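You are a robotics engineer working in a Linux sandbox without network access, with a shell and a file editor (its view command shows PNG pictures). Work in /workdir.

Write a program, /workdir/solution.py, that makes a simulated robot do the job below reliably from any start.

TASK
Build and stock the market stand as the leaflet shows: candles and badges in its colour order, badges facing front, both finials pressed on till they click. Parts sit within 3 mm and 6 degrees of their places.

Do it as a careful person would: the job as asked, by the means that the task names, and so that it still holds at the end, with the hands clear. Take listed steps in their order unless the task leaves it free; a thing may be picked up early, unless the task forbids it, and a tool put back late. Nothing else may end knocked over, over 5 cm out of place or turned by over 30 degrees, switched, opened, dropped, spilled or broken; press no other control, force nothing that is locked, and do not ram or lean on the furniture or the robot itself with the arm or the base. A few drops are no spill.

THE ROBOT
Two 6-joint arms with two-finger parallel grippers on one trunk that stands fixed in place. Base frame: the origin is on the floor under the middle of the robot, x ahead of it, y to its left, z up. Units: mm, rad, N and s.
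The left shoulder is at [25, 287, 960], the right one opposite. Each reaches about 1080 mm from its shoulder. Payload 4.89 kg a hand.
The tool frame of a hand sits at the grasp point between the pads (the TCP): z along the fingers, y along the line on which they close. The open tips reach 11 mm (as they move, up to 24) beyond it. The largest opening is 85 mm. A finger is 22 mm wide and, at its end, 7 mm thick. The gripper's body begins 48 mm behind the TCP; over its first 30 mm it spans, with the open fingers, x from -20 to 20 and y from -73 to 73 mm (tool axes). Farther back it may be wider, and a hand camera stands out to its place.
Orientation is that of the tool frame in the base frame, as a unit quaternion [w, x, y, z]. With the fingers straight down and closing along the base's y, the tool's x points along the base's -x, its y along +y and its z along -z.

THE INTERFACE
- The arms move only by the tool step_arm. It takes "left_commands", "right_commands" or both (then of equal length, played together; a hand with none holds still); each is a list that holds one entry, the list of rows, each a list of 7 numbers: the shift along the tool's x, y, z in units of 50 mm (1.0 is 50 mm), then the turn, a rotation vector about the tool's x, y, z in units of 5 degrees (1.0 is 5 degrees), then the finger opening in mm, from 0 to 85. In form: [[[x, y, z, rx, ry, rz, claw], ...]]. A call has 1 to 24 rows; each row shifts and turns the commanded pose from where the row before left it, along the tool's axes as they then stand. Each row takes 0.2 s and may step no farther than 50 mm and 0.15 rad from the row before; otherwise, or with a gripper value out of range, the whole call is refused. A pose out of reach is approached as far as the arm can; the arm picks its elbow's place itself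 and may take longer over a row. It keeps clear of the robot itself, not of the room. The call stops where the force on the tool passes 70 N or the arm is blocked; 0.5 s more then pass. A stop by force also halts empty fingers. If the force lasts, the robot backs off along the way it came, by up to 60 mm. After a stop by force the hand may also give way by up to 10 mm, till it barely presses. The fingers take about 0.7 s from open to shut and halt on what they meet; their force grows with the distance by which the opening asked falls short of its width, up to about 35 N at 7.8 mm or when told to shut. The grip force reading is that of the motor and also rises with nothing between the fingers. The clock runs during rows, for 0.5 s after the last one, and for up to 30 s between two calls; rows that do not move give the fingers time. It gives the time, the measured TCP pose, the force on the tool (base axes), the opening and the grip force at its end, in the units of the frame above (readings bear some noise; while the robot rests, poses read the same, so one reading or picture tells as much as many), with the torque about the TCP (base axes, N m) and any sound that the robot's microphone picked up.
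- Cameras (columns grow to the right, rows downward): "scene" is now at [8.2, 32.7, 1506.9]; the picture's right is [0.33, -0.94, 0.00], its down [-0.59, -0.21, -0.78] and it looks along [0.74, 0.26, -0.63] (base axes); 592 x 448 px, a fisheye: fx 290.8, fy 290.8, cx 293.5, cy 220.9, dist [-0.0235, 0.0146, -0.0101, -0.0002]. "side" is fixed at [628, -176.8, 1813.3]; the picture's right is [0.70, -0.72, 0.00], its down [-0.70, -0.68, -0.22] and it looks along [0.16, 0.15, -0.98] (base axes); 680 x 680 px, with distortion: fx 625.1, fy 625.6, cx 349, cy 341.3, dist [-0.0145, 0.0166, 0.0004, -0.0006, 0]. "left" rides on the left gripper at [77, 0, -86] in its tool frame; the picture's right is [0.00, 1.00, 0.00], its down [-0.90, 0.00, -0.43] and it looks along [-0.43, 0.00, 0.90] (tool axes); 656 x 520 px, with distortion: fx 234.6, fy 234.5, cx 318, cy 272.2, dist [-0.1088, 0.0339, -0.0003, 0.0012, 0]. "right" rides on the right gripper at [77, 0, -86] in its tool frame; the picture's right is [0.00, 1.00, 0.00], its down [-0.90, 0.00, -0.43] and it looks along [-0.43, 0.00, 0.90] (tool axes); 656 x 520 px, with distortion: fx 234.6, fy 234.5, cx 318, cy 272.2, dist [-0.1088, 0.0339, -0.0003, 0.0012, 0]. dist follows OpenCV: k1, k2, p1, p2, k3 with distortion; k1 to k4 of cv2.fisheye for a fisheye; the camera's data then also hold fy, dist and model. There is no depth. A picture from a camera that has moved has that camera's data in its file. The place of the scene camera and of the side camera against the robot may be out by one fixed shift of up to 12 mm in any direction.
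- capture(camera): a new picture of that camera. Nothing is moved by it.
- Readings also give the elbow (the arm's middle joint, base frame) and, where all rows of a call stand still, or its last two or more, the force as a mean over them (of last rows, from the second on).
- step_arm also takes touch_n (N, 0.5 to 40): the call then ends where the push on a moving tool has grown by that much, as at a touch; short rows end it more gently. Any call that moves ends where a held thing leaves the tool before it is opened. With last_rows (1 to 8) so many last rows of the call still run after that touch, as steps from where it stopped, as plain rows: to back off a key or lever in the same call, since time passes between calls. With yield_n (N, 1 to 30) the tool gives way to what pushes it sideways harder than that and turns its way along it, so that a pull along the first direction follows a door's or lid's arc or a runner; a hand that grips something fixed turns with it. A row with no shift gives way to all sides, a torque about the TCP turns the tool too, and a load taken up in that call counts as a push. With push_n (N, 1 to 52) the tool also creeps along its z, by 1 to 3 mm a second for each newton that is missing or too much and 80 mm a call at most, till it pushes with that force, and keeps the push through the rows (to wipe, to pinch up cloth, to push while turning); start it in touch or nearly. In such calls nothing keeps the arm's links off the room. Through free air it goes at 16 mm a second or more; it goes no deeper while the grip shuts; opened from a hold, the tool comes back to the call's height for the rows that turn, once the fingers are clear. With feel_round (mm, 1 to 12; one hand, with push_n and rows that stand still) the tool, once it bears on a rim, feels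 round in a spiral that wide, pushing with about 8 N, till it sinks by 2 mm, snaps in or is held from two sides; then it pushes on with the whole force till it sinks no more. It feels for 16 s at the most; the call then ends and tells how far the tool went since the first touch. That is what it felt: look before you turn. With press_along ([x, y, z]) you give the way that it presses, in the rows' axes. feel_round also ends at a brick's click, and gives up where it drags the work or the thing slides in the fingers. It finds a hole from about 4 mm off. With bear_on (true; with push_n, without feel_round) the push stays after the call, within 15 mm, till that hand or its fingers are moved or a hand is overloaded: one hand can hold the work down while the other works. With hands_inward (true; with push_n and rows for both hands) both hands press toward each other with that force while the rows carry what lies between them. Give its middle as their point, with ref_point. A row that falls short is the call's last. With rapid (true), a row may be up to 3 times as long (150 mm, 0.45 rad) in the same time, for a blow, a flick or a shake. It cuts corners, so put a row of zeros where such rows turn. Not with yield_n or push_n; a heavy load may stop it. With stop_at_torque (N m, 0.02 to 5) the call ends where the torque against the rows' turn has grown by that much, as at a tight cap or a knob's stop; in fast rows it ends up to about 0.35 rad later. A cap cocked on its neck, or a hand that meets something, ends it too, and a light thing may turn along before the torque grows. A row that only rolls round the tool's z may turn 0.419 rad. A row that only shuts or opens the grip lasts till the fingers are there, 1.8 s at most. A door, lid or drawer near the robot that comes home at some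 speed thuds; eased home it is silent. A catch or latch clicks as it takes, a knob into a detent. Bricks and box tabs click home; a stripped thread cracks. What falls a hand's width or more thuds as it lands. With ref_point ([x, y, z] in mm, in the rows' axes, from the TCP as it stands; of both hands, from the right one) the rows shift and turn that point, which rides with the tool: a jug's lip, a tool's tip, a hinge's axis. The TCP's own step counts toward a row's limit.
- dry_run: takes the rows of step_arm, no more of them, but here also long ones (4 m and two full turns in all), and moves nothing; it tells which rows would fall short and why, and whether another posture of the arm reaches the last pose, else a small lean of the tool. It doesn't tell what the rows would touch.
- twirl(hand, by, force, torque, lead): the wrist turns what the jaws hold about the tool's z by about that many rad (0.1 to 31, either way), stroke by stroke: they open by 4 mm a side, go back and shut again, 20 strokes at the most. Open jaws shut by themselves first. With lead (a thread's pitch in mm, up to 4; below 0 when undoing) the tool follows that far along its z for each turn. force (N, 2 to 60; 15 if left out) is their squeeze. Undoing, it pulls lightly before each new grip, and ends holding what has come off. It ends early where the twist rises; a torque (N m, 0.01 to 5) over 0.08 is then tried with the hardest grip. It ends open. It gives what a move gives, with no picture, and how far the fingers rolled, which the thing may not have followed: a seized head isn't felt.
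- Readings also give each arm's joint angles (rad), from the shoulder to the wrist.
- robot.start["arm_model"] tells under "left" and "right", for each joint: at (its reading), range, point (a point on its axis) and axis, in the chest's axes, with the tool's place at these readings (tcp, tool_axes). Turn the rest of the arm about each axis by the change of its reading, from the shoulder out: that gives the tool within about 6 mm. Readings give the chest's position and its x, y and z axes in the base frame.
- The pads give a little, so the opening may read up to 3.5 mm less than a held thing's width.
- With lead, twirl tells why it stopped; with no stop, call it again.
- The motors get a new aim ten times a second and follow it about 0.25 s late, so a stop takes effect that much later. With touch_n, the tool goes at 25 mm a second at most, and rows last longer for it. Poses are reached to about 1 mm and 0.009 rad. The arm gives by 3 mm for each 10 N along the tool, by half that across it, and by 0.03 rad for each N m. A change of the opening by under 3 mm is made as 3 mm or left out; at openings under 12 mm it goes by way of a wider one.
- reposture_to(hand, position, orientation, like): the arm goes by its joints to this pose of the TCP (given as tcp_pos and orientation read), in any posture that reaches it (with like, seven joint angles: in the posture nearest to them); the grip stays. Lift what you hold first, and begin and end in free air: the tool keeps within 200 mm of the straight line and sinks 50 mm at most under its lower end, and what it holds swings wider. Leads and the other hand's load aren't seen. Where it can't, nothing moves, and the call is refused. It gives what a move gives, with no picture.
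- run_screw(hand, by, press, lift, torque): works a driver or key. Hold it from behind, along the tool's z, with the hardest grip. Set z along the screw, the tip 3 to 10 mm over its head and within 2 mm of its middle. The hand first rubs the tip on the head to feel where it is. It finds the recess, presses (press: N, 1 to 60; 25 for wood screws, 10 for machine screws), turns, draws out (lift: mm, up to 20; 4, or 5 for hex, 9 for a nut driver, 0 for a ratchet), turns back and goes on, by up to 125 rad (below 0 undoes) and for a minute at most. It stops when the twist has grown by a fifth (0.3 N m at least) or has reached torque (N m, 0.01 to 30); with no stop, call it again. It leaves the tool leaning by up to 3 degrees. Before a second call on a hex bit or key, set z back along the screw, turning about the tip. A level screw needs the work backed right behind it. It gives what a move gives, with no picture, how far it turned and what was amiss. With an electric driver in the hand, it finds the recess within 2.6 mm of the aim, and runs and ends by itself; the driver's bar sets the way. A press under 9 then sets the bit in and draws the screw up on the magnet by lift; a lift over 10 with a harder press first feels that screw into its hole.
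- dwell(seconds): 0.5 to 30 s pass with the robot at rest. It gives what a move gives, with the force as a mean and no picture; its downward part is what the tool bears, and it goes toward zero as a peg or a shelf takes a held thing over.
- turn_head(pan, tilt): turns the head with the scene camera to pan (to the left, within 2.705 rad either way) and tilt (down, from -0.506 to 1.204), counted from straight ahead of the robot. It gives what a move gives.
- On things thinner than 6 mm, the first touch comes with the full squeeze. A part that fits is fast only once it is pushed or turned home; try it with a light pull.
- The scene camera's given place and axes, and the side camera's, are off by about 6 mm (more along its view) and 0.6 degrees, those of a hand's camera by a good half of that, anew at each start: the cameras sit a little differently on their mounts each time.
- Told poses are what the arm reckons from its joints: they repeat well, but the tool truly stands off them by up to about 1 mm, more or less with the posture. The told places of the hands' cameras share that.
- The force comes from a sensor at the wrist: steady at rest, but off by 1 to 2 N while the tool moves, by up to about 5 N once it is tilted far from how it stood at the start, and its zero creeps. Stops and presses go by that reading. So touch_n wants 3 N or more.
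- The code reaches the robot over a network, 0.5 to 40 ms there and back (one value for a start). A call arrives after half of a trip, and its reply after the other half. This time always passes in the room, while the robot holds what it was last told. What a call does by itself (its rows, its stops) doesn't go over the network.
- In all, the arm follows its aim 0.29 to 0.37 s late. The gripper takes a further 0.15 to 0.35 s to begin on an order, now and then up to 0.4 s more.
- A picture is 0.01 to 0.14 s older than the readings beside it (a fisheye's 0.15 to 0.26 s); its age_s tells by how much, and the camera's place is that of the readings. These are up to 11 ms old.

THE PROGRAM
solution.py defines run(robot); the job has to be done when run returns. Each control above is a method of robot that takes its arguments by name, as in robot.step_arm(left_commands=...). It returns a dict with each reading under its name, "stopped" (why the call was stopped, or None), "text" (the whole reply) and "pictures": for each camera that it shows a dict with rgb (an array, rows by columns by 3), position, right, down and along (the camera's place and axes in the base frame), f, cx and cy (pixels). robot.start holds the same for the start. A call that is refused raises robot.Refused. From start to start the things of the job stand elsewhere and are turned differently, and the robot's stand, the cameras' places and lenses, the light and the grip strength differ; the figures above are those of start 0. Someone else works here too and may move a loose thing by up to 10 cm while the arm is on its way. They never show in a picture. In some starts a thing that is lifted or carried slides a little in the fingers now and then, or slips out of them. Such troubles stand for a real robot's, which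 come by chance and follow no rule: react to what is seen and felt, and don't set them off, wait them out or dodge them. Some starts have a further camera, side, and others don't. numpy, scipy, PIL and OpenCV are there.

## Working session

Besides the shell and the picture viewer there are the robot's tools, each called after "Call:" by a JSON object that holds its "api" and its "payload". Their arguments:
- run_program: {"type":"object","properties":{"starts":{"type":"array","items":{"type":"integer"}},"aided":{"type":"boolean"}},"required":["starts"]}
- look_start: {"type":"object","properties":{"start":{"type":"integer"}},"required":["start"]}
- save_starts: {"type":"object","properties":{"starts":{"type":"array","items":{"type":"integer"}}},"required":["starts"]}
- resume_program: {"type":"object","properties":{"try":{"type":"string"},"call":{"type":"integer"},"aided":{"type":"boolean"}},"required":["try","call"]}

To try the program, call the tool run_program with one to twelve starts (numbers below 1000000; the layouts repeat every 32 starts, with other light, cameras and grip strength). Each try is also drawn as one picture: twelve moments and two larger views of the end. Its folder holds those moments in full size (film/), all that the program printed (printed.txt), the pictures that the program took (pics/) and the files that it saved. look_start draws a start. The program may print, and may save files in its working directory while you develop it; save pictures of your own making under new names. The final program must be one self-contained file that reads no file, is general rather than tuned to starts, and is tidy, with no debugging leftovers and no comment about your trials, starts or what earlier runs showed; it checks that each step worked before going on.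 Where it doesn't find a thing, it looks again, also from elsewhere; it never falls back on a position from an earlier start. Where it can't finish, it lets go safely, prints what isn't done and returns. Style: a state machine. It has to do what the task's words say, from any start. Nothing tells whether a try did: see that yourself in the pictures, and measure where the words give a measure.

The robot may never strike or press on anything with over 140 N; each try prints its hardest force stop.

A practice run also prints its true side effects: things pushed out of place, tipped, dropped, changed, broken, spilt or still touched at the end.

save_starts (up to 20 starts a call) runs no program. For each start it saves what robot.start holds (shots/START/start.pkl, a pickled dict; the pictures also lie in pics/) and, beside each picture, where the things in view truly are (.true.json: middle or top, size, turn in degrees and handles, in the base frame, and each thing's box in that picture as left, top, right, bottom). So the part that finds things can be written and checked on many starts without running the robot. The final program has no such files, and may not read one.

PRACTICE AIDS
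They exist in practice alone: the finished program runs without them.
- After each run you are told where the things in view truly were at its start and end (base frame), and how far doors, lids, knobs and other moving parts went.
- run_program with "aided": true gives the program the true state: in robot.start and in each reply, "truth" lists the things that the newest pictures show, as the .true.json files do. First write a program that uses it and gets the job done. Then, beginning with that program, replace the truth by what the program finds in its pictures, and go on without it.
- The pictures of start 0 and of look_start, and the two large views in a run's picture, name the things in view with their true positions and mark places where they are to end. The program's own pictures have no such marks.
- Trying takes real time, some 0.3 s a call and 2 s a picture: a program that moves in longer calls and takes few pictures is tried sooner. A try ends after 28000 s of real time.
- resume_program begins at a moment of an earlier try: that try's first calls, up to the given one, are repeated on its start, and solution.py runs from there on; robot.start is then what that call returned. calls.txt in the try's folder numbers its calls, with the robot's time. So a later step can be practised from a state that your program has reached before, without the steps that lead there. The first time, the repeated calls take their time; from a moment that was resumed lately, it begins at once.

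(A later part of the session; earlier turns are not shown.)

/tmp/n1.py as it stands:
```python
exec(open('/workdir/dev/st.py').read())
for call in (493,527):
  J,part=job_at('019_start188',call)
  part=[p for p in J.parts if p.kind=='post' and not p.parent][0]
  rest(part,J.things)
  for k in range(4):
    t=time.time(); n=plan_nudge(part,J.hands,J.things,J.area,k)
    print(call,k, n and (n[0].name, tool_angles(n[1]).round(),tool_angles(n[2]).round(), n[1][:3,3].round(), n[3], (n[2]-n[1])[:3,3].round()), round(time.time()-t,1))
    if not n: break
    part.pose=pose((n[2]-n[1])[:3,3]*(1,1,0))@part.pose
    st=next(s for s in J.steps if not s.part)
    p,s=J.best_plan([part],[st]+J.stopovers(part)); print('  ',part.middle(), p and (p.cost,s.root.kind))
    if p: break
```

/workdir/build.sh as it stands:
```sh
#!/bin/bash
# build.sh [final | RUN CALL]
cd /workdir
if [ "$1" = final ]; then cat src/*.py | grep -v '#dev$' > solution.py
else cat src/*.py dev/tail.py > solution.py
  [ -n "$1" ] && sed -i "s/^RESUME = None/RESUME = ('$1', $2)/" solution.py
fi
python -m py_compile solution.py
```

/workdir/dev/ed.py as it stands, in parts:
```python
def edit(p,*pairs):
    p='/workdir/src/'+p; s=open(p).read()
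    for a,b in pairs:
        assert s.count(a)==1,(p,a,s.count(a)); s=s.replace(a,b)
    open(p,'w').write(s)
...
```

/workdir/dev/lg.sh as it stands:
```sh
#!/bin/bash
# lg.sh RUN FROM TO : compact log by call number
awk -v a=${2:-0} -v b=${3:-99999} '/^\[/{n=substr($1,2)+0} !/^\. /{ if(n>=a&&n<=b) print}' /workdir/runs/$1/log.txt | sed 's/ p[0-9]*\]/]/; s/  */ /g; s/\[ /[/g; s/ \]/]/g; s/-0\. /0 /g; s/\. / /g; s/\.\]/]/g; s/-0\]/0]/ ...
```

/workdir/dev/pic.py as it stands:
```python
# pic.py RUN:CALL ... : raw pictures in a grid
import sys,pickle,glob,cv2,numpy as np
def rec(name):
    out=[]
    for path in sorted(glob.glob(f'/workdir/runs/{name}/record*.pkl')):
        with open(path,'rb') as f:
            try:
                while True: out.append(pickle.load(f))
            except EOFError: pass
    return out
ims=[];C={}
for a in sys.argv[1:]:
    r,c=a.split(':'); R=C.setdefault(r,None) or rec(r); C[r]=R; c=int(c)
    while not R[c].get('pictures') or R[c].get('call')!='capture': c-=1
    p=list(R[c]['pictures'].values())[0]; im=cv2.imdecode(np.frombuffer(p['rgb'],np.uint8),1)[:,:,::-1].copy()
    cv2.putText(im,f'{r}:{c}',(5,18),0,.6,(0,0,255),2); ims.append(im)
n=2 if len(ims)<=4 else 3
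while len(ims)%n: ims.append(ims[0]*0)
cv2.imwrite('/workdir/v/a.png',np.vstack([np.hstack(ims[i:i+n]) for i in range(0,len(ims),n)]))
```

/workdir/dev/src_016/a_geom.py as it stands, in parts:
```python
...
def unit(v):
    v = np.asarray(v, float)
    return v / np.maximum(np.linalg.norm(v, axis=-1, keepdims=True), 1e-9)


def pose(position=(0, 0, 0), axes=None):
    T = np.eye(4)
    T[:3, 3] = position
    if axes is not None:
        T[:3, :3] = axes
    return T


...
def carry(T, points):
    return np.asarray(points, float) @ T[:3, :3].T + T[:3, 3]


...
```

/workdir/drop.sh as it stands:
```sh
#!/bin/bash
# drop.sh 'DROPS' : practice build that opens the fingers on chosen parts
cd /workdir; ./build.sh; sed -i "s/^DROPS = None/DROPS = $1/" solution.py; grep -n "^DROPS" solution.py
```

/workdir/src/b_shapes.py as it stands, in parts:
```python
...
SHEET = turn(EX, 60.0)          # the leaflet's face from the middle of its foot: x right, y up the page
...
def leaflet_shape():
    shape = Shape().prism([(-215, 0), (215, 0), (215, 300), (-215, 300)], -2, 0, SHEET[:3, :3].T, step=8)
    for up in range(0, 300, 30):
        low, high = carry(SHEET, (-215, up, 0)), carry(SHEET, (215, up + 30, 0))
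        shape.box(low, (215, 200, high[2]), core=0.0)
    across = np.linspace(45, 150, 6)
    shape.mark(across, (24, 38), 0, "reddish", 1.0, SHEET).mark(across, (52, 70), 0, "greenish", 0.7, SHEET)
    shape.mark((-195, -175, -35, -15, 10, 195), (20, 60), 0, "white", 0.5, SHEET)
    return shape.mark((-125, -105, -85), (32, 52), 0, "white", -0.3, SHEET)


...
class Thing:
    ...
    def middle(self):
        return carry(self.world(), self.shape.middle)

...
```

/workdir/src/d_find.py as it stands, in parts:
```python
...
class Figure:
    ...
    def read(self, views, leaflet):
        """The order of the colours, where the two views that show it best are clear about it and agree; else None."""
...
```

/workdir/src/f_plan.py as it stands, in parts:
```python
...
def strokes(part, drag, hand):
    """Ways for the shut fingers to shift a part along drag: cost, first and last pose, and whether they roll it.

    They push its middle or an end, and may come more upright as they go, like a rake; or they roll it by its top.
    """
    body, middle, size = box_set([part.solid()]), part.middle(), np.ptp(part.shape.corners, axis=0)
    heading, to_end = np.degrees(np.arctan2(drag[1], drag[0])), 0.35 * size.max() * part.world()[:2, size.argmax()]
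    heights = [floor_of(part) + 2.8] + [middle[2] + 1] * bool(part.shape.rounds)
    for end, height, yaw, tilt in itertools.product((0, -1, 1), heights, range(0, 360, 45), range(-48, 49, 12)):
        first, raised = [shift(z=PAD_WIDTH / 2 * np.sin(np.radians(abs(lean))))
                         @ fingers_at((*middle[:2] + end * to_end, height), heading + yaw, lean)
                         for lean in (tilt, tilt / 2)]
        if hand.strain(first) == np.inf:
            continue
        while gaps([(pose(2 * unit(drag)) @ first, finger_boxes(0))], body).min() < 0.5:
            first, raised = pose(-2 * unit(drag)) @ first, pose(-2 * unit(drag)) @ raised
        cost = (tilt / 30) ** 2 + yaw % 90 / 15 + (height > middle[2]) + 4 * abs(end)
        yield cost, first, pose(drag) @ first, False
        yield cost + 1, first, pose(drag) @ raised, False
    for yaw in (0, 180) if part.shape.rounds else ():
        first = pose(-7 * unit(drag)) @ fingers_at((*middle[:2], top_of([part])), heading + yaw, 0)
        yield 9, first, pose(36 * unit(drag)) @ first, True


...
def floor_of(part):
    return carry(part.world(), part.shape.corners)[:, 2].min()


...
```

Call:
{"api": "resume_program", "payload": {"try": "019_start188", "call": 527}}

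```text
start 188: the program ran to its end; ended at 1294 s after 234 calls; force stops 0; side effects: none; picture: runs/021_start188/film.png
truly, at the start (base frame, mm): stall stand base middle [873.0, 49.0, 750.0], turned 105.0 degrees; stepped side middle [950.0, -290.0, 794.0], turned -90.0 degrees; stepped side middle [950.0, -345.0, 794.0], turned -90.0 degrees; badge shelf middle [850.0, 340.0, 762.0], turned 0.0 degrees; candle shelf middle [881.0, 420.0, 762.0], turned -178.0 degrees; badge card middle [757.0, -226.0, 772.0], turned -90.0 degrees; badge card middle [757.0, -342.0, 772.0], turned -90.0 degrees; badge card middle [757.0, -168.0, 772.0], turned -90.0 degrees; badge card middle [757.0, -284.0, 772.0], turned -90.0 degrees; stall candle middle [825.0, -284.0, 786.0], turned -90.0 degrees; stall candle middle [825.0, -168.0, 786.0], turned -90.0 degrees; stall candle middle [825.0, -342.0, 786.0], turned -90.0 degrees; stall candle middle [825.0, -226.0, 786.0], turned -90.0 degrees; sign post middle [995.0, -165.0, 809.0], turned -90.0 degrees; sign post middle [995.0, -225.0, 809.0], turned -90.0 degrees; stall sign middle [850.0, 265.0, 774.0], turned 0.0 degrees
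truly, at the end (base frame, mm): stall stand base middle [765.0, 56.0, 750.0], turned -92.0 degrees; stepped side middle [770.0, 181.0, 798.0], turned -92.0 degrees; stepped side middle [761.0, -69.0, 798.0], turned -92.0 degrees; badge shelf middle [795.0, 55.0, 838.0], turned -92.0 degrees; candle shelf middle [735.0, 57.0, 802.0], turned 88.0 degrees; badge card middle [793.0, 121.0, 863.0], turned -92.0 degrees; badge card middle [792.0, 76.0, 863.0], turned -92.0 degrees; badge card middle [792.0, 34.0, 863.0], turned -92.0 degrees; badge card middle [789.0, -11.0, 863.0], turned -92.0 degrees; stall candle middle [737.0, 138.0, 803.0], turned -62.0 degrees; stall candle middle [735.0, 85.0, 802.0], turned -77.0 degrees; stall candle middle [733.0, 30.0, 802.0], turned -77.0 degrees; stall candle middle [732.0, -24.0, 802.0], turned -82.0 degrees; sign post middle [798.0, 155.0, 896.0], turned -61.0 degrees; sign post middle [1038.0, 100.0, 747.0], turned -179.0 degrees; stall sign middle [850.0, 265.0, 774.0], turned 0.0 degrees
The leaflet shows the badges blue, orange, purple, green and the candles yellow, purple, green, red.
brown side: the part slipped out of the fingers
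amber post: the part slipped out of the fingers
amber post: no grip reaches both the part and its place
amber post: no grip reaches both the part and its place
amber post: no grip reaches both the part and its place
amber post: no grip reaches both the part and its place
amber post: no grip reaches both the part and its place
amber post: no grip reaches both the part and its place
amber post: no grip reaches both the part and its place
amber post: no grip reaches both the part and its place
amber post: no grip reaches both the part and its place
amber post: no grip reaches both the part and its place
Not done: amber post, cream sign, red finial, red finial
{'calls': 761, 't': 1294.2, 'pics': 167} 662 200
```

```bash
cd /workdir && bash dev/lg.sh 021_start188 527 800 | grep -v "again\|TROUBLE\|sight" | cut -c1-150 | head -24
```

```text
[527 768s] verify [-0.3 0.1 -0.3 0.1 0 0] (97, 114) 0.93
[533 814s] nudge left [135 -36 0] [135 -36 0] [0 -12 0] False [0.9 0.4 0.4] [0.6 1.5 1.7]
[547 836s] search [1046.8 98.7 728.8] 0.98 (319, 413)
[557 853s] found [1036.7 109.2 745.2] [-0.1 1 0] [0.7 0.1 -0.7]
[561 875s] nudge left [135 -36 0] [135 -36 0] [8.5 8.5 0] False [0.7 -0.5 0] [0.3 2 1.5]
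[574 896s] search [1040.2 109.4 737] 1.0 (331, 415)
[583 911s] found [1035.9 109.2 745.5] [-0.1 1 0] [-0.3 0 1]
[587 934s] nudge left [135 -36 0] [135 -36 0] [0 -12 0] False [0.2 0.6 -0.1] [0.7 1.9 1]
[600 954s] search [1041.1 105.2 735.7] 0.99 (347, 417)
[609 970s] found [1035.8 107.2 745.5] [0 1 0] [-0.3 0 0.9]
[614 993s] nudge left [-45 36 0] [-45 36 0] [12 0 0] False [-0.3 -0.6 -0.9] [1 2.4 1.3]
[628 1011s] search [1039 107.5 744.2] 0.99 (365, 416)
[632 1027s] nudge left [135 -36 0] [135 -36 0] [0 -12 0] False [0.5 -0.4 0] [0.8 2.3 1.3]
[645 1048s] search [1049.2 100.2 726.2] 0.99 (344, 417)
[654 1063s] found [1038.6 106.7 745.2] [0 1 0] [-0.6 0 0.8]
[658 1083s] nudge left [135 -36 0] [135 -36 0] [8.5 -8.5 0] False [-0.4 -0.4 0.6] [0.6 2.1 1.2]
[671 1104s] search [1044.6 102.9 733.9] 0.99 (328, 410)
[680 1120s] found [1038.6 106.8 745.3] [0 1 0] [0.5 0 0.8]
[684 1138s] nudge left [135 -36 0] [135 -36 0] [8.5 -8.5 0] False [0 -0.3 0.2] [0.8 2.1 1.1]
[697 1159s] search [1049.2 101.3 727.2] 0.99 (331, 410)
[706 1174s] found [1039 106.4 745.5] [0 1 0] [-1 0 -0.3]
[711 1194s] nudge left [135 -36 0] [135 -36 0] [0 -12 0] False [0.3 0.3 -0.2] [0.5 2 1.5]
[725 1216s] search [1039.8 102.5 744.1] 0.99 (363, 415)
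[729 1228s] nudge left [135 -36 0] [135 -36 0] [0 -12 0] False [0.7 0.2 0.5] [0.9 1.9 1.2]
```

```bash
cd /workdir && cat > /tmp/e6.py <<'EOF'
exec(open('dev/ed.py').read())
edit('b_shapes.py',('''    for up in range(0, 300, 30):
        low, high = carry(SHEET, (-215, up, 0)), carry(SHEET, (215, up + 30, 0))
''','''    for up, rise in [(up, 10) for up in range(0, 120, 10)] + [(up, 30) for up in range(120, 300, 30)]:
        low, high = carry(SHEET, (-215, up, 0)), carry(SHEET, (215, up + rise, 0))
'''))
edit('f_plan.py',('''        yield cost, first, pose(drag) @ first, False
        yield cost + 1, first, pose(drag) @ raised, False
''','''        yield cost, first, sweep @ first, False
        yield cost + 1, first, sweep @ raised, False
'''),('''    heights = [floor_of(part) + 2.8] + [middle[2] + 1] * bool(part.shape.rounds)
''','''    heights, sweep = [floor_of(part) + 2.8] + [middle[2] + 1] * bool(part.shape.rounds), pose(drag + 5 * unit(drag))
'''))
EOF
python /tmp/e6.py; python /tmp/n1.py; ./build.sh 019_start188 527
```

```text
493 0 ('left', array([-22.,  36.,   0.]), array([-22.,  18.,   0.]), array([1046.,  149.,  774.]), False, array([-65.,  27.,   0.])) 0.8
   [972.4 137.5 747. ] (np.float64(3.1586400226041422), 'base')
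527 0 ('left', array([135., -48.,  -0.]), array([135., -48.,  -0.]), array([1047.,  167.,  772.]), False, array([-77.,   0.,   0.])) 1.1
   [960.3 110.6 747. ] (np.float64(2.9441492134743226), 'base')
```

Call:
{"api": "resume_program", "payload": {"try": "019_start188", "call": 527}}

```text
start 188: the program ran to its end; ended at 1070 s after 169 calls; force stops 0; side effects: none; picture: runs/022_start188/film.png
truly, at the start (base frame, mm): stall stand base middle [873.0, 49.0, 750.0], turned 105.0 degrees; stepped side middle [950.0, -290.0, 794.0], turned -90.0 degrees; stepped side middle [950.0, -345.0, 794.0], turned -90.0 degrees; badge shelf middle [850.0, 340.0, 762.0], turned 0.0 degrees; candle shelf middle [881.0, 420.0, 762.0], turned -178.0 degrees; badge card middle [757.0, -226.0, 772.0], turned -90.0 degrees; badge card middle [757.0, -342.0, 772.0], turned -90.0 degrees; badge card middle [757.0, -168.0, 772.0], turned -90.0 degrees; badge card middle [757.0, -284.0, 772.0], turned -90.0 degrees; stall candle middle [825.0, -284.0, 786.0], turned -90.0 degrees; stall candle middle [825.0, -168.0, 786.0], turned -90.0 degrees; stall candle middle [825.0, -342.0, 786.0], turned -90.0 degrees; stall candle middle [825.0, -226.0, 786.0], turned -90.0 degrees; sign post middle [995.0, -165.0, 809.0], turned -90.0 degrees; sign post middle [995.0, -225.0, 809.0], turned -90.0 degrees; stall sign middle [850.0, 265.0, 774.0], turned 0.0 degrees
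truly, at the end (base frame, mm): stall stand base middle [765.0, 56.0, 750.0], turned -92.0 degrees; stepped side middle [770.0, 181.0, 798.0], turned -92.0 degrees; stepped side middle [761.0, -69.0, 798.0], turned -92.0 degrees; badge shelf middle [795.0, 55.0, 838.0], turned -92.0 degrees; candle shelf middle [735.0, 57.0, 802.0], turned 88.0 degrees; badge card middle [793.0, 121.0, 863.0], turned -92.0 degrees; badge card middle [792.0, 76.0, 863.0], turned -92.0 degrees; badge card middle [792.0, 33.0, 863.0], turned -92.0 degrees; badge card middle [789.0, -12.0, 863.0], turned -92.0 degrees; stall candle middle [737.0, 138.0, 802.0], turned -62.0 degrees; stall candle middle [735.0, 85.0, 802.0], turned -77.0 degrees; stall candle middle [733.0, 30.0, 802.0], turned -77.0 degrees; stall candle middle [732.0, -24.0, 802.0], turned -82.0 degrees; sign post middle [798.0, 155.0, 896.0], turned -61.0 degrees; sign post middle [792.0, -45.0, 896.0], turned -50.0 degrees; stall sign middle [795.0, 55.0, 932.0], turned -92.0 degrees
The leaflet shows the badges blue, orange, purple, green and the candles yellow, purple, green, red.
brown side: the part slipped out of the fingers
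amber post: the part slipped out of the fingers
amber post: no grip reaches both the part and its place
The stand is built and stocked.
{'calls': 696, 't': 1070.0, 'pics': 145} 362 82
```

```bash
cd /workdir && bash dev/lg.sh 022_start188 527 800 | grep -v "again\|TROUBLE\|sight" | cut -c1-150 | head -24
```

```text
[527 768s] verify [-0.3 0.1 -0.3 0.1 0 0] (97, 114) 0.93
[533 815s] nudge left [135 -48 0] [135 -48 0] [-77 0 0] False [0.2 -0.2 0.2] [1 2.4 2]
[547 840s] search [961.7 111 747] 0.0 (0, 424)
[556 855s] found [1037 113.5 746.4] [-0.8 0.7 0] [0.2 0.2 -1]
[556 855s] == amber post left [0 41 0] 5.3 base
[562 873s] spot [-2.9 0.1 1 -0.1 1 0] 0.8 (112, 140) 0.98
[565 877s] grasp 8.0 [0.2 0.3 0] [-0.2 0.6 0.2]
[575 895s] show [-0.8 1.1 -0.8 0.6 0.7 0] [(81, 87), (102, 111)] [-0.2 -0.2 -0.1]
[582 906s] sink 8 [0.8 3.7 11.9] TOUCH [0.5 0.4 0.7]
[583 906s] gauge [-0.4 -0.1 -0.8 0 0.7 0] off [0.4 3.4 11 -0.3 0 0] (81, 87)
[587 912s] sink 9 [0.7 0.1 -0.6] [-0.4 0.6 6.8]
[591 916s] verify [-0.1 0.3 -0.5 0 -0.2 0] (104, 124) 1.0
[591 916s] == cream sign left [0 8 0] 0.5 base
[600 928s] grasp 16.0 [0.5 0.2 0] [-1 -0.4 0.1]
[606 940s] sink 8 [0 5 45.8] TOUCH [0.8 0.6 2.6]
[607 940s] gauge [0 0 0.2 0 0.1 0] off [0.4 4.1 46 -0.3 -0.1 -0.4] (50, 50)
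[612 950s] sink 9 [1 1.2 0.2] TOUCH [0.2 0.1 2.2]
[616 954s] verify [0.5 -0.2 -0.1 -0.3 0 -0.3] (116, 117) 0.99
[616 954s] == red finial right [0 24 0] 2.5 base
[628 973s] grasp 19.2 [0.3 -0.1 0.3] [0.7 0.4 -0.4]
[639 988s] sink 9 [0.7 -0.2 2] TOUCH [-0.1 0.2 1.4]
[640 990s] sink 16 [0.9 -0.1 1.5] [0 0.3 10.6]
[644 994s] verify [-0.8 0.2 0.7 0.3 0 0] (43, 44) 1.0
[652 1008s] on top left [-15 0 0] [0.4 0.8 2] [-0.8 -0.2 0.9]
```

```bash
cd /workdir && ./drop.sh '([[8,9,10,11],[12,13],[14],[15,16]], 17, [])' && cat dev/dl.sh dev/dl.py | head -40
```

```text
2488:DROPS = ([[8,9,10,11],[12,13],[14],[15,16]], 17, [])
#!/bin/bash
# dl.sh RUN : what followed each drop, with repeats folded
bash /workdir/dev/lg.sh $1 | awk '/DROP |slipped/{on=1} /== /{ if (on && $0 !~ last) on=0 } /DROP /{ last=$4" "$5 } on{print}' | grep -E "DROP |found|==|grasp|TROUBLE|SKIP|show|gauge|press" | grep -v "dev drop" | sed 's/^\[\([0-9]*\) [0-9]*s\]/\1/; s/TROUBLE [a-z_]* /T: /; s/the fingers did not close on the part/noclose/; s/no grip reaches both the part and its place/nogrip/' | cut -c1-110 | awk '/DROP /{n=0} {n++} n<='${2:-12}' || /SKIP/{print}'
# dl.py RUN [kinds]: what followed each drop, compactly
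import sys,re
for run in sys.argv[2:]:
    print('===',run); on=False; out=[]; name=''
    for l in open(f'/workdir/runs/{run}/log.txt'):
        m=re.match(r'(\. )?\[(\d+) \d+s p\d+\] (.*)',l)
        if not m: continue
        q,n,t=m.groups(); t=re.sub(r'\s+',' ',t).replace('[ ','[').replace(' ]',']'); t=re.sub(r'-?0\.(?!\d)','0',t); t=re.sub(r'\.(?!\d)','',t)
        if t.startswith('DROP '):
            if out: print('; '.join(out))
            name=' '.join(t.split()[1:3]); on=name.split()[1] in sys.argv[1]; out=[f'{n} {name}'] if on else []; continue
        if not on: continue
        if t.startswith('== '):
            if name not in t: on=False; continue
            out.append(f'{n}=='+t[4+len(name):])
        elif t.startswith('found'): out.append(t)
        elif t.startswith('search') and float(t.split(']')[1].split()[0])>.7: out.append('at'+t[6:t.index(']')+1])
        elif t.startswith('at grip'): out.append('ag'+t[7:t.index(']')+1])
        elif t.startswith('grasp'): out.append('g'+t[5:t.index(']')+1])
        elif t.startswith('nudge'): out.append(f'{n} '+t)
        elif 'passed its limit' in t: out.append(f'{n} FORCE')
        elif t.startswith('TROUBLE') and 'dev drop' not in t: out.append('T:'+{'the fingers did':'noclose','no grip reaches':'nogrip','the part slipped':'slip@'+t.split()[1]}.get(' '.join(t.split()[2:5]),' '.join(t.split()[2:])))
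        elif t.startswith(('SKIP','gauge','verify')): out.append(t.split()[0])
    if out: print('; '.join(out))
```

Call:
{"api": "run_program", "payload": {"starts": [192,193,194,195,196,197,198,199]}}

```text
start 192: the program ran to its end; ended at 1332 s after 803 calls; force stops 0; side effects: none; picture: runs/023_start192/film.png
truly, at the start (base frame, mm): stall stand base middle [777.0, -14.0, 750.0], turned 99.0 degrees; stepped side middle [950.0, -340.0, 794.0], turned -90.0 degrees; stepped side middle [950.0, -395.0, 794.0], turned -90.0 degrees; badge shelf middle [847.0, 276.0, 762.0], turned -1.0 degrees; candle shelf middle [848.0, 366.0, 762.0], turned -1.0 degrees; badge card middle [757.0, -276.0, 772.0], turned -90.0 degrees; badge card middle [757.0, -392.0, 772.0], turned -90.0 degrees; badge card middle [757.0, -218.0, 772.0], turned -90.0 degrees; badge card middle [757.0, -334.0, 772.0], turned -90.0 degrees; stall candle middle [825.0, -334.0, 786.0], turned -90.0 degrees; stall candle middle [825.0, -218.0, 786.0], turned -90.0 degrees; stall candle middle [825.0, -392.0, 786.0], turned -90.0 degrees; stall candle middle [825.0, -276.0, 786.0], turned -90.0 degrees; sign post middle [995.0, -215.0, 809.0], turned -90.0 degrees; sign post middle [995.0, -275.0, 809.0], turned -90.0 degrees; stall sign middle [846.0, 201.0, 774.0], turned -1.0 degrees
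truly, at the end (base frame, mm): stall stand base middle [723.0, 6.0, 750.0], turned 90.0 degrees; stepped side middle [721.0, 131.0, 798.0], turned 90.0 degrees; stepped side middle [723.0, -119.0, 798.0], turned 90.0 degrees; badge shelf middle [692.0, 6.0, 838.0], turned -89.0 degrees; candle shelf middle [751.0, 6.0, 802.0], turned -90.0 degrees; badge card middle [697.0, -61.0, 863.0], turned 91.0 degrees; badge card middle [696.0, -15.0, 863.0], turned 91.0 degrees; badge card middle [696.0, 28.0, 863.0], turned 91.0 degrees; badge card middle [695.0, 73.0, 863.0], turned 91.0 degrees; stall candle middle [752.0, -74.0, 802.0], turned -90.0 degrees; stall candle middle [752.0, -21.0, 802.0], turned -89.0 degrees; stall candle middle [750.0, 33.0, 802.0], turned -75.0 degrees; stall candle middle [750.0, 88.0, 803.0], turned -89.0 degrees; sign post middle [691.0, 106.0, 896.0], turned -146.0 degrees; sign post middle [693.0, -94.0, 896.0], turned -74.0 degrees; stall sign middle [825.0, 200.0, 764.0], turned 0.0 degrees
The leaflet shows the badges blue, orange, purple, green and the candles yellow, purple, green, red.
purple candle: dev drop
amber post: dev drop
amber post: no grip reaches both the part and its place
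amber post: no grip reaches both the part and its place
cream sign: dev drop
cream sign: no grip reaches both the part and its place
cream sign: no grip reaches both the part and its place
cream sign: no grip reaches both the part and its place
cream sign: no grip reaches both the part and its place
cream sign: no grip reaches both the part and its place
cream sign: no grip reaches both the part and its place
cream sign: no grip reaches both the part and its place
cream sign: no grip reaches both the part and its place
cream sign: no grip reaches both the part and its place
Not done: cream sign, red finial, red finial
{'calls': 803, 't': 1332.1, 'pics': 182} 2050 279

start 193: the program ran to its end; ended at 1439 s after 921 calls; force stops 0; side effects: stall sign on the floor; picture: runs/023_start193/film.png
truly, at the start (base frame, mm): stall stand base middle [717.0, -5.0, 750.0], turned 88.0 degrees; stepped side middle [887.0, -343.0, 794.0], turned -90.0 degrees; stepped side middle [887.0, -398.0, 794.0], turned -90.0 degrees; badge shelf middle [755.0, 275.0, 762.0], turned 175.0 degrees; candle shelf middle [707.0, 382.0, 762.0], turned -6.0 degrees; badge card middle [695.0, -277.0, 772.0], turned -90.0 degrees; badge card middle [694.0, -393.0, 772.0], turned -90.0 degrees; badge card middle [696.0, -219.0, 772.0], turned -90.0 degrees; badge card middle [695.0, -335.0, 772.0], turned -90.0 degrees; stall candle middle [762.0, -336.0, 786.0], turned -90.0 degrees; stall candle middle [763.0, -220.0, 786.0], turned -90.0 degrees; stall candle middle [762.0, -394.0, 786.0], turned -90.0 degrees; stall candle middle [763.0, -278.0, 786.0], turned -90.0 degrees; sign post middle [933.0, -218.0, 809.0], turned -90.0 degrees; sign post middle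 [933.0, -278.0, 809.0], turned -90.0 degrees; stall sign middle [683.0, 201.0, 771.0], turned -179.0 degrees
truly, at the end (base frame, mm): stall stand base middle [717.0, -5.0, 750.0], turned 88.0 degrees; stepped side middle [712.0, -130.0, 798.0], turned 88.0 degrees; stepped side middle [720.0, 120.0, 798.0], turned 88.0 degrees; badge shelf middle [685.0, -4.0, 838.0], turned 88.0 degrees; candle shelf middle [745.0, -6.0, 802.0], turned -92.0 degrees; badge card middle [687.0, -70.0, 863.0], turned 88.0 degrees; badge card middle [684.0, -26.0, 863.0], turned 88.0 degrees; badge card middle [690.0, 17.0, 863.0], turned 88.0 degrees; badge card middle [691.0, 61.0, 863.0], turned 88.0 degrees; stall candle middle [742.0, -87.0, 802.0], turned -92.0 degrees; stall candle middle [744.0, -33.0, 802.0], turned -92.0 degrees; stall candle middle [745.0, 21.0, 802.0], turned -77.0 degrees; stall candle middle [747.0, 75.0, 802.0], turned -77.0 degrees; sign post middle [688.0, 96.0, 896.0], turned -5.0 degrees; sign post middle [676.0, -98.0, 899.0], turned -58.0 degrees; stall sign middle [277.0, 41.0, 42.0], turned -153.0 degrees
The leaflet shows the badges blue, orange, purple, green and the candles yellow, purple, green, red.
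yellow candle: dev drop
amber post: dev drop
cream sign: dev drop
cream sign: the part is not to be seen
cream sign: the part is not to be seen
cream sign: the part is not to be seen
cream sign: the part is not to be seen
cream sign: the part is not to be seen
cream sign: the part is not to be seen
cream sign: the part is not to be seen
cream sign: the part is not to be seen
cream sign: the part is not to be seen
Not done: cream sign, red finial, red finial
{'calls': 921, 't': 1438.6, 'pics': 219} 2333 256

start 194: the program ran to its end; ended at 1041 s after 718 calls; force stops 0; side effects: none; picture: runs/023_start194/film.png
truly, at the start (base frame, mm): stall stand base middle [725.0, 1.0, 750.0], turned 67.0 degrees; stepped side middle [911.0, -349.0, 794.0], turned -90.0 degrees; stepped side middle [911.0, -404.0, 794.0], turned -90.0 degrees; badge shelf middle [792.0, 272.0, 762.0], turned 177.0 degrees; candle shelf middle [875.0, 373.0, 761.0], turned -179.0 degrees; badge card middle [719.0, -284.0, 772.0], turned -90.0 degrees; badge card middle [718.0, -400.0, 772.0], turned -90.0 degrees; badge card middle [719.0, -226.0, 772.0], turned -90.0 degrees; badge card middle [718.0, -342.0, 772.0], turned -90.0 degrees; stall candle middle [786.0, -342.0, 786.0], turned -90.0 degrees; stall candle middle [786.0, -226.0, 786.0], turned -90.0 degrees; stall candle middle [786.0, -400.0, 786.0], turned -90.0 degrees; stall candle middle [786.0, -284.0, 786.0], turned -90.0 degrees; sign post middle [956.0, -224.0, 809.0], turned -90.0 degrees; sign post middle [956.0, -284.0, 809.0], turned -90.0 degrees; stall sign middle [759.0, 210.0, 771.0], turned 179.0 degrees
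truly, at the end (base frame, mm): stall stand base middle [725.0, 1.0, 750.0], turned 67.0 degrees; stepped side middle [675.0, -114.0, 798.0], turned 67.0 degrees; stepped side middle [773.0, 116.0, 798.0], turned 67.0 degrees; badge shelf middle [696.0, 13.0, 838.0], turned -113.0 degrees; candle shelf middle [751.0, -10.0, 802.0], turned -113.0 degrees; badge card middle [674.0, -49.0, 863.0], turned 67.0 degrees; badge card middle [691.0, -8.0, 863.0], turned 67.0 degrees; badge card middle [708.0, 33.0, 863.0], turned 67.0 degrees; badge card middle [723.0, 73.0, 863.0], turned 67.0 degrees; stall candle middle [719.0, -85.0, 802.0], turned -114.0 degrees; stall candle middle [740.0, -35.0, 802.0], turned -104.0 degrees; stall candle middle [761.0, 15.0, 802.0], turned -97.0 degrees; stall candle middle [782.0, 65.0, 802.0], turned -105.0 degrees; sign post middle [735.0, 105.0, 896.0], turned -31.0 degrees; sign post middle [657.0, -79.0, 896.0], turned -81.0 degrees; stall sign middle [697.0, 13.0, 932.0], turned -113.0 degrees
The leaflet shows the badges blue, orange, purple, green and the candles yellow, purple, green, red.
green candle: dev drop
amber post: dev drop
cream sign: dev drop
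red finial: dev drop
The stand is built and stocked.
{'calls': 718, 't': 1041.0, 'pics': 150} 1596 117

start 195: the program ran to its end; ended at 1517 s after 957 calls; force stops 0; side effects: none; picture: runs/023_start195/film.png
truly, at the start (base frame, mm): stall stand base middle [796.0, 59.0, 750.0], turned 43.0 degrees; stepped side middle [891.0, -303.0, 794.0], turned -94.0 degrees; stepped side middle [887.0, -358.0, 794.0], turned -94.0 degrees; badge shelf middle [803.0, 335.0, 762.0], turned 0.0 degrees; candle shelf middle [877.0, 423.0, 761.0], turned 179.0 degrees; badge card middle [704.0, -225.0, 772.0], turned -94.0 degrees; badge card middle [695.0, -341.0, 772.0], turned -94.0 degrees; badge card middle [708.0, -167.0, 772.0], turned -94.0 degrees; badge card middle [699.0, -283.0, 772.0], turned -94.0 degrees; stall candle middle [767.0, -288.0, 786.0], turned -94.0 degrees; stall candle middle [775.0, -172.0, 786.0], turned -94.0 degrees; stall candle middle [763.0, -346.0, 786.0], turned -94.0 degrees; stall candle middle [771.0, -230.0, 786.0], turned -94.0 degrees; sign post middle [945.0, -181.0, 809.0], turned -94.0 degrees; sign post middle [941.0, -241.0, 809.0], turned -94.0 degrees; stall sign middle [804.0, 260.0, 774.0], turned 0.0 degrees
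truly, at the end (base frame, mm): stall stand base middle [735.0, 0.0, 750.0], turned 4.0 degrees; stepped side middle [860.0, 9.0, 798.0], turned 4.0 degrees; stepped side middle [610.0, -7.0, 798.0], turned 4.0 degrees; badge shelf middle [733.0, 31.0, 838.0], turned 4.0 degrees; candle shelf middle [737.0, -30.0, 802.0], turned -176.0 degrees; badge card middle [667.0, 23.0, 863.0], turned 4.0 degrees; badge card middle [711.0, 26.0, 863.0], turned 4.0 degrees; badge card middle [754.0, 29.0, 863.0], turned 4.0 degrees; badge card middle [798.0, 32.0, 863.0], turned 4.0 degrees; stall candle middle [657.0, -34.0, 803.0], turned -27.0 degrees; stall candle middle [709.0, -32.0, 802.0], turned 4.0 degrees; stall candle middle [763.0, -29.0, 802.0], turned 4.0 degrees; stall candle middle [817.0, -23.0, 802.0], turned -11.0 degrees; sign post middle [633.0, 25.0, 896.0], turned -86.0 degrees; sign post middle [832.0, 38.0, 896.0], turned 4.0 degrees; stall sign middle [788.0, 120.0, 748.0], turned -1.0 degrees
The leaflet shows the badges blue, orange, purple, green and the candles yellow, purple, green, red.
yellow candle: dev drop
amber post: dev drop
cream sign: dev drop
cream sign: the part is not to be seen
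cream sign: the part is not to be seen
cream sign: the part is not to be seen
cream sign: the part is not to be seen
cream sign: the part is not to be seen
cream sign: the part is not to be seen
cream sign: the part is not to be seen
cream sign: the part is not to be seen
cream sign: the part is not to be seen
Not done: cream sign, red finial, red finial
{'calls': 957, 't': 1516.6, 'pics': 233} 2173 333

start 196: the program ran to its end; ended at 1252 s after 743 calls; force stops 0; side effects: none; picture: runs/023_start196/film.png
truly, at the start (base frame, mm): stall stand base middle [810.0, -6.0, 750.0], turned 22.0 degrees; stepped side middle [941.0, -346.0, 794.0], turned -89.0 degrees; stepped side middle [941.0, -401.0, 794.0], turned -89.0 degrees; badge shelf middle [903.0, 295.0, 762.0], turned 4.0 degrees; candle shelf middle [846.0, 379.0, 762.0], turned 1.0 degrees; badge card middle [748.0, -284.0, 772.0], turned -89.0 degrees; badge card middle [749.0, -400.0, 772.0], turned -89.0 degrees; badge card middle [747.0, -226.0, 772.0], turned -89.0 degrees; badge card middle [748.0, -342.0, 772.0], turned -89.0 degrees; stall candle middle [816.0, -341.0, 786.0], turned -89.0 degrees; stall candle middle [815.0, -225.0, 786.0], turned -89.0 degrees; stall candle middle [816.0, -399.0, 786.0], turned -89.0 degrees; stall candle middle [815.0, -283.0, 786.0], turned -89.0 degrees; sign post middle [985.0, -221.0, 809.0], turned -89.0 degrees; sign post middle [985.0, -281.0, 809.0], turned -89.0 degrees; stall sign middle [735.0, 213.0, 772.0], turned -7.0 degrees
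truly, at the end (base frame, mm): stall stand base middle [788.0, -7.0, 750.0], turned -77.0 degrees; stepped side middle [761.0, 115.0, 798.0], turned -77.0 degrees; stepped side middle [817.0, -129.0, 798.0], turned -77.0 degrees; badge shelf middle [818.0, -1.0, 838.0], turned -77.0 degrees; candle shelf middle [759.0, -14.0, 802.0], turned -77.0 degrees; badge card middle [800.0, 62.0, 863.0], turned -77.0 degrees; badge card middle [810.0, 19.0, 863.0], turned -77.0 degrees; badge card middle [821.0, -23.0, 863.0], turned -77.0 degrees; badge card middle [829.0, -67.0, 863.0], turned -77.0 degrees; stall candle middle [741.0, 65.0, 802.0], turned -62.0 degrees; stall candle middle [752.0, 11.0, 802.0], turned -62.0 degrees; stall candle middle [764.0, -40.0, 802.0], turned -62.0 degrees; stall candle middle [777.0, -93.0, 802.0], turned -77.0 degrees; sign post middle [796.0, 96.0, 896.0], turned -45.0 degrees; sign post middle [1143.0, 94.0, 747.0], turned -19.0 degrees; stall sign middle [735.0, 213.0, 772.0], turned -7.0 degrees
The leaflet shows the badges blue, orange, purple, green and the candles yellow, purple, green, red.
green candle: dev drop
amber post: dev drop
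amber post: the part is not to be seen
amber post: no grip reaches both the part and its place
amber post: no grip reaches both the part and its place
amber post: no grip reaches both the part and its place
amber post: no grip reaches both the part and its place
amber post: no grip reaches both the part and its place
amber post: no grip reaches both the part and its place
amber post: no grip reaches both the part and its place
amber post: no grip reaches both the part and its place
amber post: no grip reaches both the part and its place
amber post: no grip reaches both the part and its place
Not done: amber post, cream sign, red finial, red finial
{'calls': 743, 't': 1252.1, 'pics': 191} 1860 277

start 197: the program ran to its end; ended at 1226 s after 789 calls; force stops 0; side effects: none; picture: runs/023_start197/film.png
truly, at the start (base frame, mm): stall stand base middle [799.0, -79.0, 750.0], turned -159.0 degrees; stepped side middle [900.0, -403.0, 794.0], turned -94.0 degrees; stepped side middle [897.0, -458.0, 794.0], turned -94.0 degrees; badge shelf middle [805.0, 231.0, 762.0], turned -1.0 degrees; candle shelf middle [806.0, 321.0, 762.0], turned -1.0 degrees; badge card middle [712.0, -326.0, 772.0], turned -94.0 degrees; badge card middle [704.0, -442.0, 772.0], turned -94.0 degrees; badge card middle [716.0, -268.0, 772.0], turned -94.0 degrees; badge card middle [708.0, -384.0, 772.0], turned -94.0 degrees; stall candle middle [776.0, -389.0, 786.0], turned -94.0 degrees; stall candle middle [783.0, -273.0, 786.0], turned -94.0 degrees; stall candle middle [772.0, -447.0, 786.0], turned -94.0 degrees; stall candle middle [780.0, -331.0, 786.0], turned -94.0 degrees; sign post middle [953.0, -281.0, 809.0], turned -94.0 degrees; sign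 post middle [949.0, -341.0, 809.0], turned -94.0 degrees; stall sign middle [804.0, 156.0, 774.0], turned -1.0 degrees
truly, at the end (base frame, mm): stall stand base middle [759.0, -116.0, 750.0], turned -158.0 degrees; stepped side middle [875.0, -70.0, 798.0], turned -158.0 degrees; stepped side middle [643.0, -162.0, 798.0], turned -159.0 degrees; badge shelf middle [770.0, -144.0, 838.0], turned 22.0 degrees; candle shelf middle [748.0, -88.0, 802.0], turned 22.0 degrees; badge card middle [829.0, -116.0, 863.0], turned -158.0 degrees; badge card middle [789.0, -134.0, 863.0], turned -158.0 degrees; badge card middle [747.0, -149.0, 863.0], turned -158.0 degrees; badge card middle [707.0, -166.0, 863.0], turned -158.0 degrees; stall candle middle [823.0, -58.0, 802.0], turned -144.0 degrees; stall candle middle [773.0, -77.0, 802.0], turned -162.0 degrees; stall candle middle [722.0, -97.0, 802.0], turned -113.0 degrees; stall candle middle [673.0, -117.0, 802.0], turned -128.0 degrees; sign post middle [862.0, -107.0, 896.0], turned -84.0 degrees; sign post middle [676.0, -181.0, 896.0], turned -42.0 degrees; stall sign middle [751.0, 69.0, 751.0], turned 27.0 degrees
The leaflet shows the badges blue, orange, purple, green and the candles yellow, purple, green, red.
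purple candle: dev drop
amber post: dev drop
cream sign: dev drop
cream sign: no grip reaches both the part and its place
cream sign: no grip reaches both the part and its place
cream sign: no grip reaches both the part and its place
cream sign: no grip reaches both the part and its place
cream sign: no grip reaches both the part and its place
cream sign: no grip reaches both the part and its place
cream sign: no grip reaches both the part and its place
cream sign: no grip reaches both the part and its place
cream sign: no grip reaches both the part and its place
Not done: cream sign, red finial, red finial
{'calls': 789, 't': 1225.6, 'pics': 172} 1802 200

start 198: the program ran to its end; ended at 1311 s after 839 calls; force stops 0; side effects: none; picture: runs/023_start198/film.png
truly, at the start (base frame, mm): stall stand base middle [827.0, 195.0, 750.0], turned 0.0 degrees; stepped side middle [950.0, -190.0, 794.0], turned -90.0 degrees; stepped side middle [950.0, -245.0, 794.0], turned -90.0 degrees; badge shelf middle [855.0, 423.0, 762.0], turned 6.0 degrees; candle shelf middle [845.0, 513.0, 762.0], turned 6.0 degrees; badge card middle [757.0, -126.0, 772.0], turned -90.0 degrees; badge card middle [757.0, -242.0, 772.0], turned -90.0 degrees; badge card middle [757.0, -68.0, 772.0], turned -90.0 degrees; badge card middle [757.0, -184.0, 772.0], turned -90.0 degrees; stall candle middle [825.0, -184.0, 786.0], turned -90.0 degrees; stall candle middle [825.0, -68.0, 786.0], turned -90.0 degrees; stall candle middle [825.0, -242.0, 786.0], turned -90.0 degrees; stall candle middle [825.0, -126.0, 786.0], turned -90.0 degrees; sign post middle [995.0, -65.0, 809.0], turned -90.0 degrees; sign post middle [995.0, -125.0, 809.0], turned -90.0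 degrees; stall sign middle [838.0, 345.0, 774.0], turned 175.0 degrees
truly, at the end (base frame, mm): stall stand base middle [721.0, 135.0, 750.0], turned -85.0 degrees; stepped side middle [733.0, 10.0, 798.0], turned -85.0 degrees; stepped side middle [711.0, 260.0, 798.0], turned -85.0 degrees; badge shelf middle [752.0, 137.0, 838.0], turned -85.0 degrees; candle shelf middle [691.0, 132.0, 802.0], turned -85.0 degrees; badge card middle [742.0, 203.0, 863.0], turned -85.0 degrees; badge card middle [746.0, 159.0, 863.0], turned -85.0 degrees; badge card middle [750.0, 114.0, 863.0], turned -85.0 degrees; badge card middle [754.0, 71.0, 863.0], turned -85.0 degrees; stall candle middle [683.0, 213.0, 802.0], turned -70.0 degrees; stall candle middle [688.0, 159.0, 803.0], turned -70.0 degrees; stall candle middle [693.0, 105.0, 802.0], turned -78.0 degrees; stall candle middle [698.0, 51.0, 802.0], turned -85.0 degrees; sign post middle [760.0, 37.0, 896.0], turned -69.0 degrees; sign post middle [743.0, 237.0, 896.0], turned -30.0 degrees; stall sign middle [840.0, 326.0, 761.0], turned 171.0 degrees
The leaflet shows the badges blue, orange, purple, green and the candles yellow, purple, green, red.
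pink candle shelf: the part slipped out of the fingers
teal badge shelf: the part slipped out of the fingers
yellow candle: the part did not stay in its seat
red candle: dev drop
amber post: dev drop
cream sign: dev drop
cream sign: no grip reaches both the part and its place
cream sign: no grip reaches both the part and its place
cream sign: no grip reaches both the part and its place
cream sign: no grip reaches both the part and its place
cream sign: no grip reaches both the part and its place
cream sign: no grip reaches both the part and its place
cream sign: no grip reaches both the part and its place
cream sign: no grip reaches both the part and its place
cream sign: no grip reaches both the part and its place
Not done: cream sign, red finial, red finial
{'calls': 839, 't': 1311.0, 'pics': 187} 1939 191

start 199: the program ran to its end; ended at 1425 s after 863 calls; force stops 0; side effects: none; picture: runs/023_start199/film.png
truly, at the start (base frame, mm): stall stand base middle [760.0, -8.0, 750.0], turned 19.0 degrees; stepped side middle [890.0, -344.0, 794.0], turned -88.0 degrees; stepped side middle [891.0, -399.0, 794.0], turned -88.0 degrees; badge shelf middle [795.0, 289.0, 762.0], turned -6.0 degrees; candle shelf middle [804.0, 378.0, 762.0], turned -6.0 degrees; badge card middle [696.0, -286.0, 772.0], turned -88.0 degrees; badge card middle [699.0, -402.0, 772.0], turned -88.0 degrees; badge card middle [694.0, -228.0, 772.0], turned -88.0 degrees; badge card middle [697.0, -344.0, 772.0], turned -88.0 degrees; stall candle middle [765.0, -342.0, 786.0], turned -88.0 degrees; stall candle middle [762.0, -226.0, 786.0], turned -88.0 degrees; stall candle middle [766.0, -400.0, 786.0], turned -88.0 degrees; stall candle middle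 [763.0, -284.0, 786.0], turned -88.0 degrees; sign post middle [932.0, -218.0, 809.0], turned -88.0 degrees; sign post middle [933.0, -278.0, 809.0], turned -88.0 degrees; stall sign middle [787.0, 214.0, 774.0], turned -6.0 degrees
truly, at the end (base frame, mm): stall stand base middle [759.0, 11.0, 750.0], turned -21.0 degrees; stepped side middle [643.0, 56.0, 798.0], turned -21.0 degrees; stepped side middle [877.0, -32.0, 798.0], turned -21.0 degrees; badge shelf middle [770.0, 41.0, 838.0], turned -21.0 degrees; candle shelf middle [750.0, -17.0, 802.0], turned -21.0 degrees; badge card middle [707.0, 60.0, 863.0], turned -21.0 degrees; badge card middle [748.0, 46.0, 863.0], turned -21.0 degrees; badge card middle [790.0, 31.0, 863.0], turned -21.0 degrees; badge card middle [830.0, 14.0, 863.0], turned -21.0 degrees; stall candle middle [674.0, 13.0, 802.0], turned -110.0 degrees; stall candle middle [724.0, -7.0, 802.0], turned -21.0 degrees; stall candle middle [776.0, -27.0, 802.0], turned -6.0 degrees; stall candle middle [825.0, -46.0, 802.0], turned -36.0 degrees; sign post middle [676.0, 76.0, 896.0], turned -80.0 degrees; sign post middle [864.0, 5.0, 896.0], turned -61.0 degrees; stall sign middle [772.0, 163.0, 748.0], turned -3.0 degrees
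The leaflet shows the badges blue, orange, purple, green and the candles yellow, purple, green, red.
yellow candle: dev drop
amber post: dev drop
cream sign: dev drop
cream sign: no grip reaches both the part and its place
cream sign: no grip reaches both the part and its place
cream sign: no grip reaches both the part and its place
cream sign: no grip reaches both the part and its place
cream sign: no grip reaches both the part and its place
cream sign: no grip reaches both the part and its place
cream sign: no grip reaches both the part and its place
cream sign: no grip reaches both the part and its place
cream sign: no grip reaches both the part and its place
Not done: cream sign, red finial, red finial
{'calls': 863, 't': 1424.9, 'pics': 187} 2101 237
```

```bash
cd /workdir && python dev/dl.py sign 023_start192 023_start193 023_start194 023_start195 023_start197 023_start198 023_start199 | cut -c1-420; (python dev/states.py 023_start192 023_start195 023_start199 > /tmp/s1.txt 2>&1 &  python dev/states.py 023_start197 023_start198 023_start194 > /tmp/s2.txt 2>&1; wait)
```

```text
=== 023_start192
611 cream sign; at [845.6 201.3 925.1]; found [846.3 168.9 762.6] [-0.1 -0.9 0.4] [-0.1 -0.4 -0.9]; 641 nudge left [-45 12 0] [-45 12 0] [-37.5 37.5 0] False [-0.3 0.3 0.1] [1.1 1 0.2]; T:nogrip; at [807.6 206.7 762]; found [834.4 193 763.6] [0 -1 0] [0 0 1]; 665 nudge left [-22 0 0] [-22 0 0] [6.5 15.7 0] False [0.3 0.8 -0.2] [1.1 0.7 -0.7]; T:nogrip; at [835.3 200.2 763.7]; 682 nudge left [0 0 0] [0 0 0] [0 17 0] F
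=== 023_start193
553 cream sign; T:the part is not to be seen; T:the part is not to be seen; T:the part is not to be seen; T:the part is not to be seen; T:the part is not to be seen; T:the part is not to be seen; T:the part is not to be seen; T:the part is not to be seen; T:the part is not to be seen
=== 023_start194
548 cream sign; found [768.5 207.9 770.6] [0.1 0 1] [0 1 0]; 575==left [0 8 0] 1.4 base; ag [0.7 0.1 0.1]; g 16.0 [0 0 0.1]; gauge; verify; verify
=== 023_start195
560 cream sign; T:the part is not to be seen; at [796.8 220.4 997.4]; T:the part is not to be seen; at [796.7 219.3 998.2]; T:the part is not to be seen; at [796.7 218.5 998.2]; T:the part is not to be seen; at [796.6 217 998]; T:the part is not to be seen; at [796.5 216.4 997.5]; T:the part is not to be seen; at [800.4 215 997.3]; T:the part is not to be seen; at [800.4 216.5 996.4]; T:the part is not to be seen; at
=== 023_start197
571 cream sign; at [767.1 -17.4 1006.6]; found [762.8 71.8 751.3] [-0.4 0.9 0] [0 0 -1]; 627 nudge left [22 12 0] [22 12 0] [-15.7 -6.5 0] False [0 0.1 9.5] [0.6 0.5 1.8]; T:nogrip; at [756.7 68.8 750.9]; 644 nudge left [-22 0 0] [-22 0 0] [-15.7 6.5 0] False [0.3 -0.1 -0.3] [0.1 0.9 1]; T:nogrip; at [754.3 71.3 751]; 661 nudge left [0 0 0] [0 0 0] [17 0 0] False [0.2 -0.4 -0.2] [0 1.3 0.8]; T:nogrip; at [755.7 70.8 
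=== 023_start198
661 cream sign; at [836.1 346.7 897.3]; found [853.3 306 757.8] [0 -1 0] [0.1 0 1]; 690 nudge left [-135 12 0] [-135 12 0] [29 29 0] False [0.9 0.2 -0.1] [0.1 0.1 0.2]; T:nogrip; at [883.3 332.5 744.3]; found [863.6 322.4 757.7] [-0.2 -1 0] [0.1 0 1]; 714 nudge left [-22 12 0] [-22 12 0] [-15.7 6.5 0] False [0.3 0.3 0.5] [-0.6 0.8 0.8]; T:nogrip; at [852.1 327.5 758.6]; 731 nudge left [-90 0 0] [-90 0 0] [17 0 0] Fal
=== 023_start199
637 cream sign; at [782.2 162.4 1000.6]; found [775.7 150.9 747.7] [0 -1 0] [0 0 1]; 669 nudge left [-112 12 0] [-112 12 0] [32.3 13.4 0] False [0.1 -0.3 -0.5] [-0.9 0.4 -1.4]; T:nogrip; at [806.1 156.3 747.1]; found [777.1 156.1 747.8] [0 -1 0] [0 0 -1]; 696 nudge left [-112 12 0] [-112 12 0] [6.5 15.7 0] False [-0.3 -0.6 -0.5] [-1.1 0.6 -0.9]; T:nogrip; at [778.1 163.7 747.8]; found [778 163.8 747.8] [-0.1 -1 0] [0
Still running in the background as job /tmp/bash_jobs.1000/99131382b68b (pid 7907).
```

```bash
cd /workdir && sleep 150; cat /tmp/s1.txt /tmp/s2.txt; python dev/pic.py 023_start192:803 023_start195:573 023_start197:620 023_start198:685 023_start199:663 023_start195:590
```

```text
023_start192 32 {'calls': 803, 't': 1332.1, 'pics': 182}
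023_start195 28 {'calls': 957, 't': 1516.6, 'pics': 233}
023_start199 34 {'calls': 863, 't': 1424.9, 'pics': 187}
023_start197 26 {'calls': 789, 't': 1225.6, 'pics': 172}
023_start198 28 {'calls': 839, 't': 1311.0, 'pics': 187}
023_start194 15 {'calls': 718, 't': 1041.0, 'pics': 150}
```

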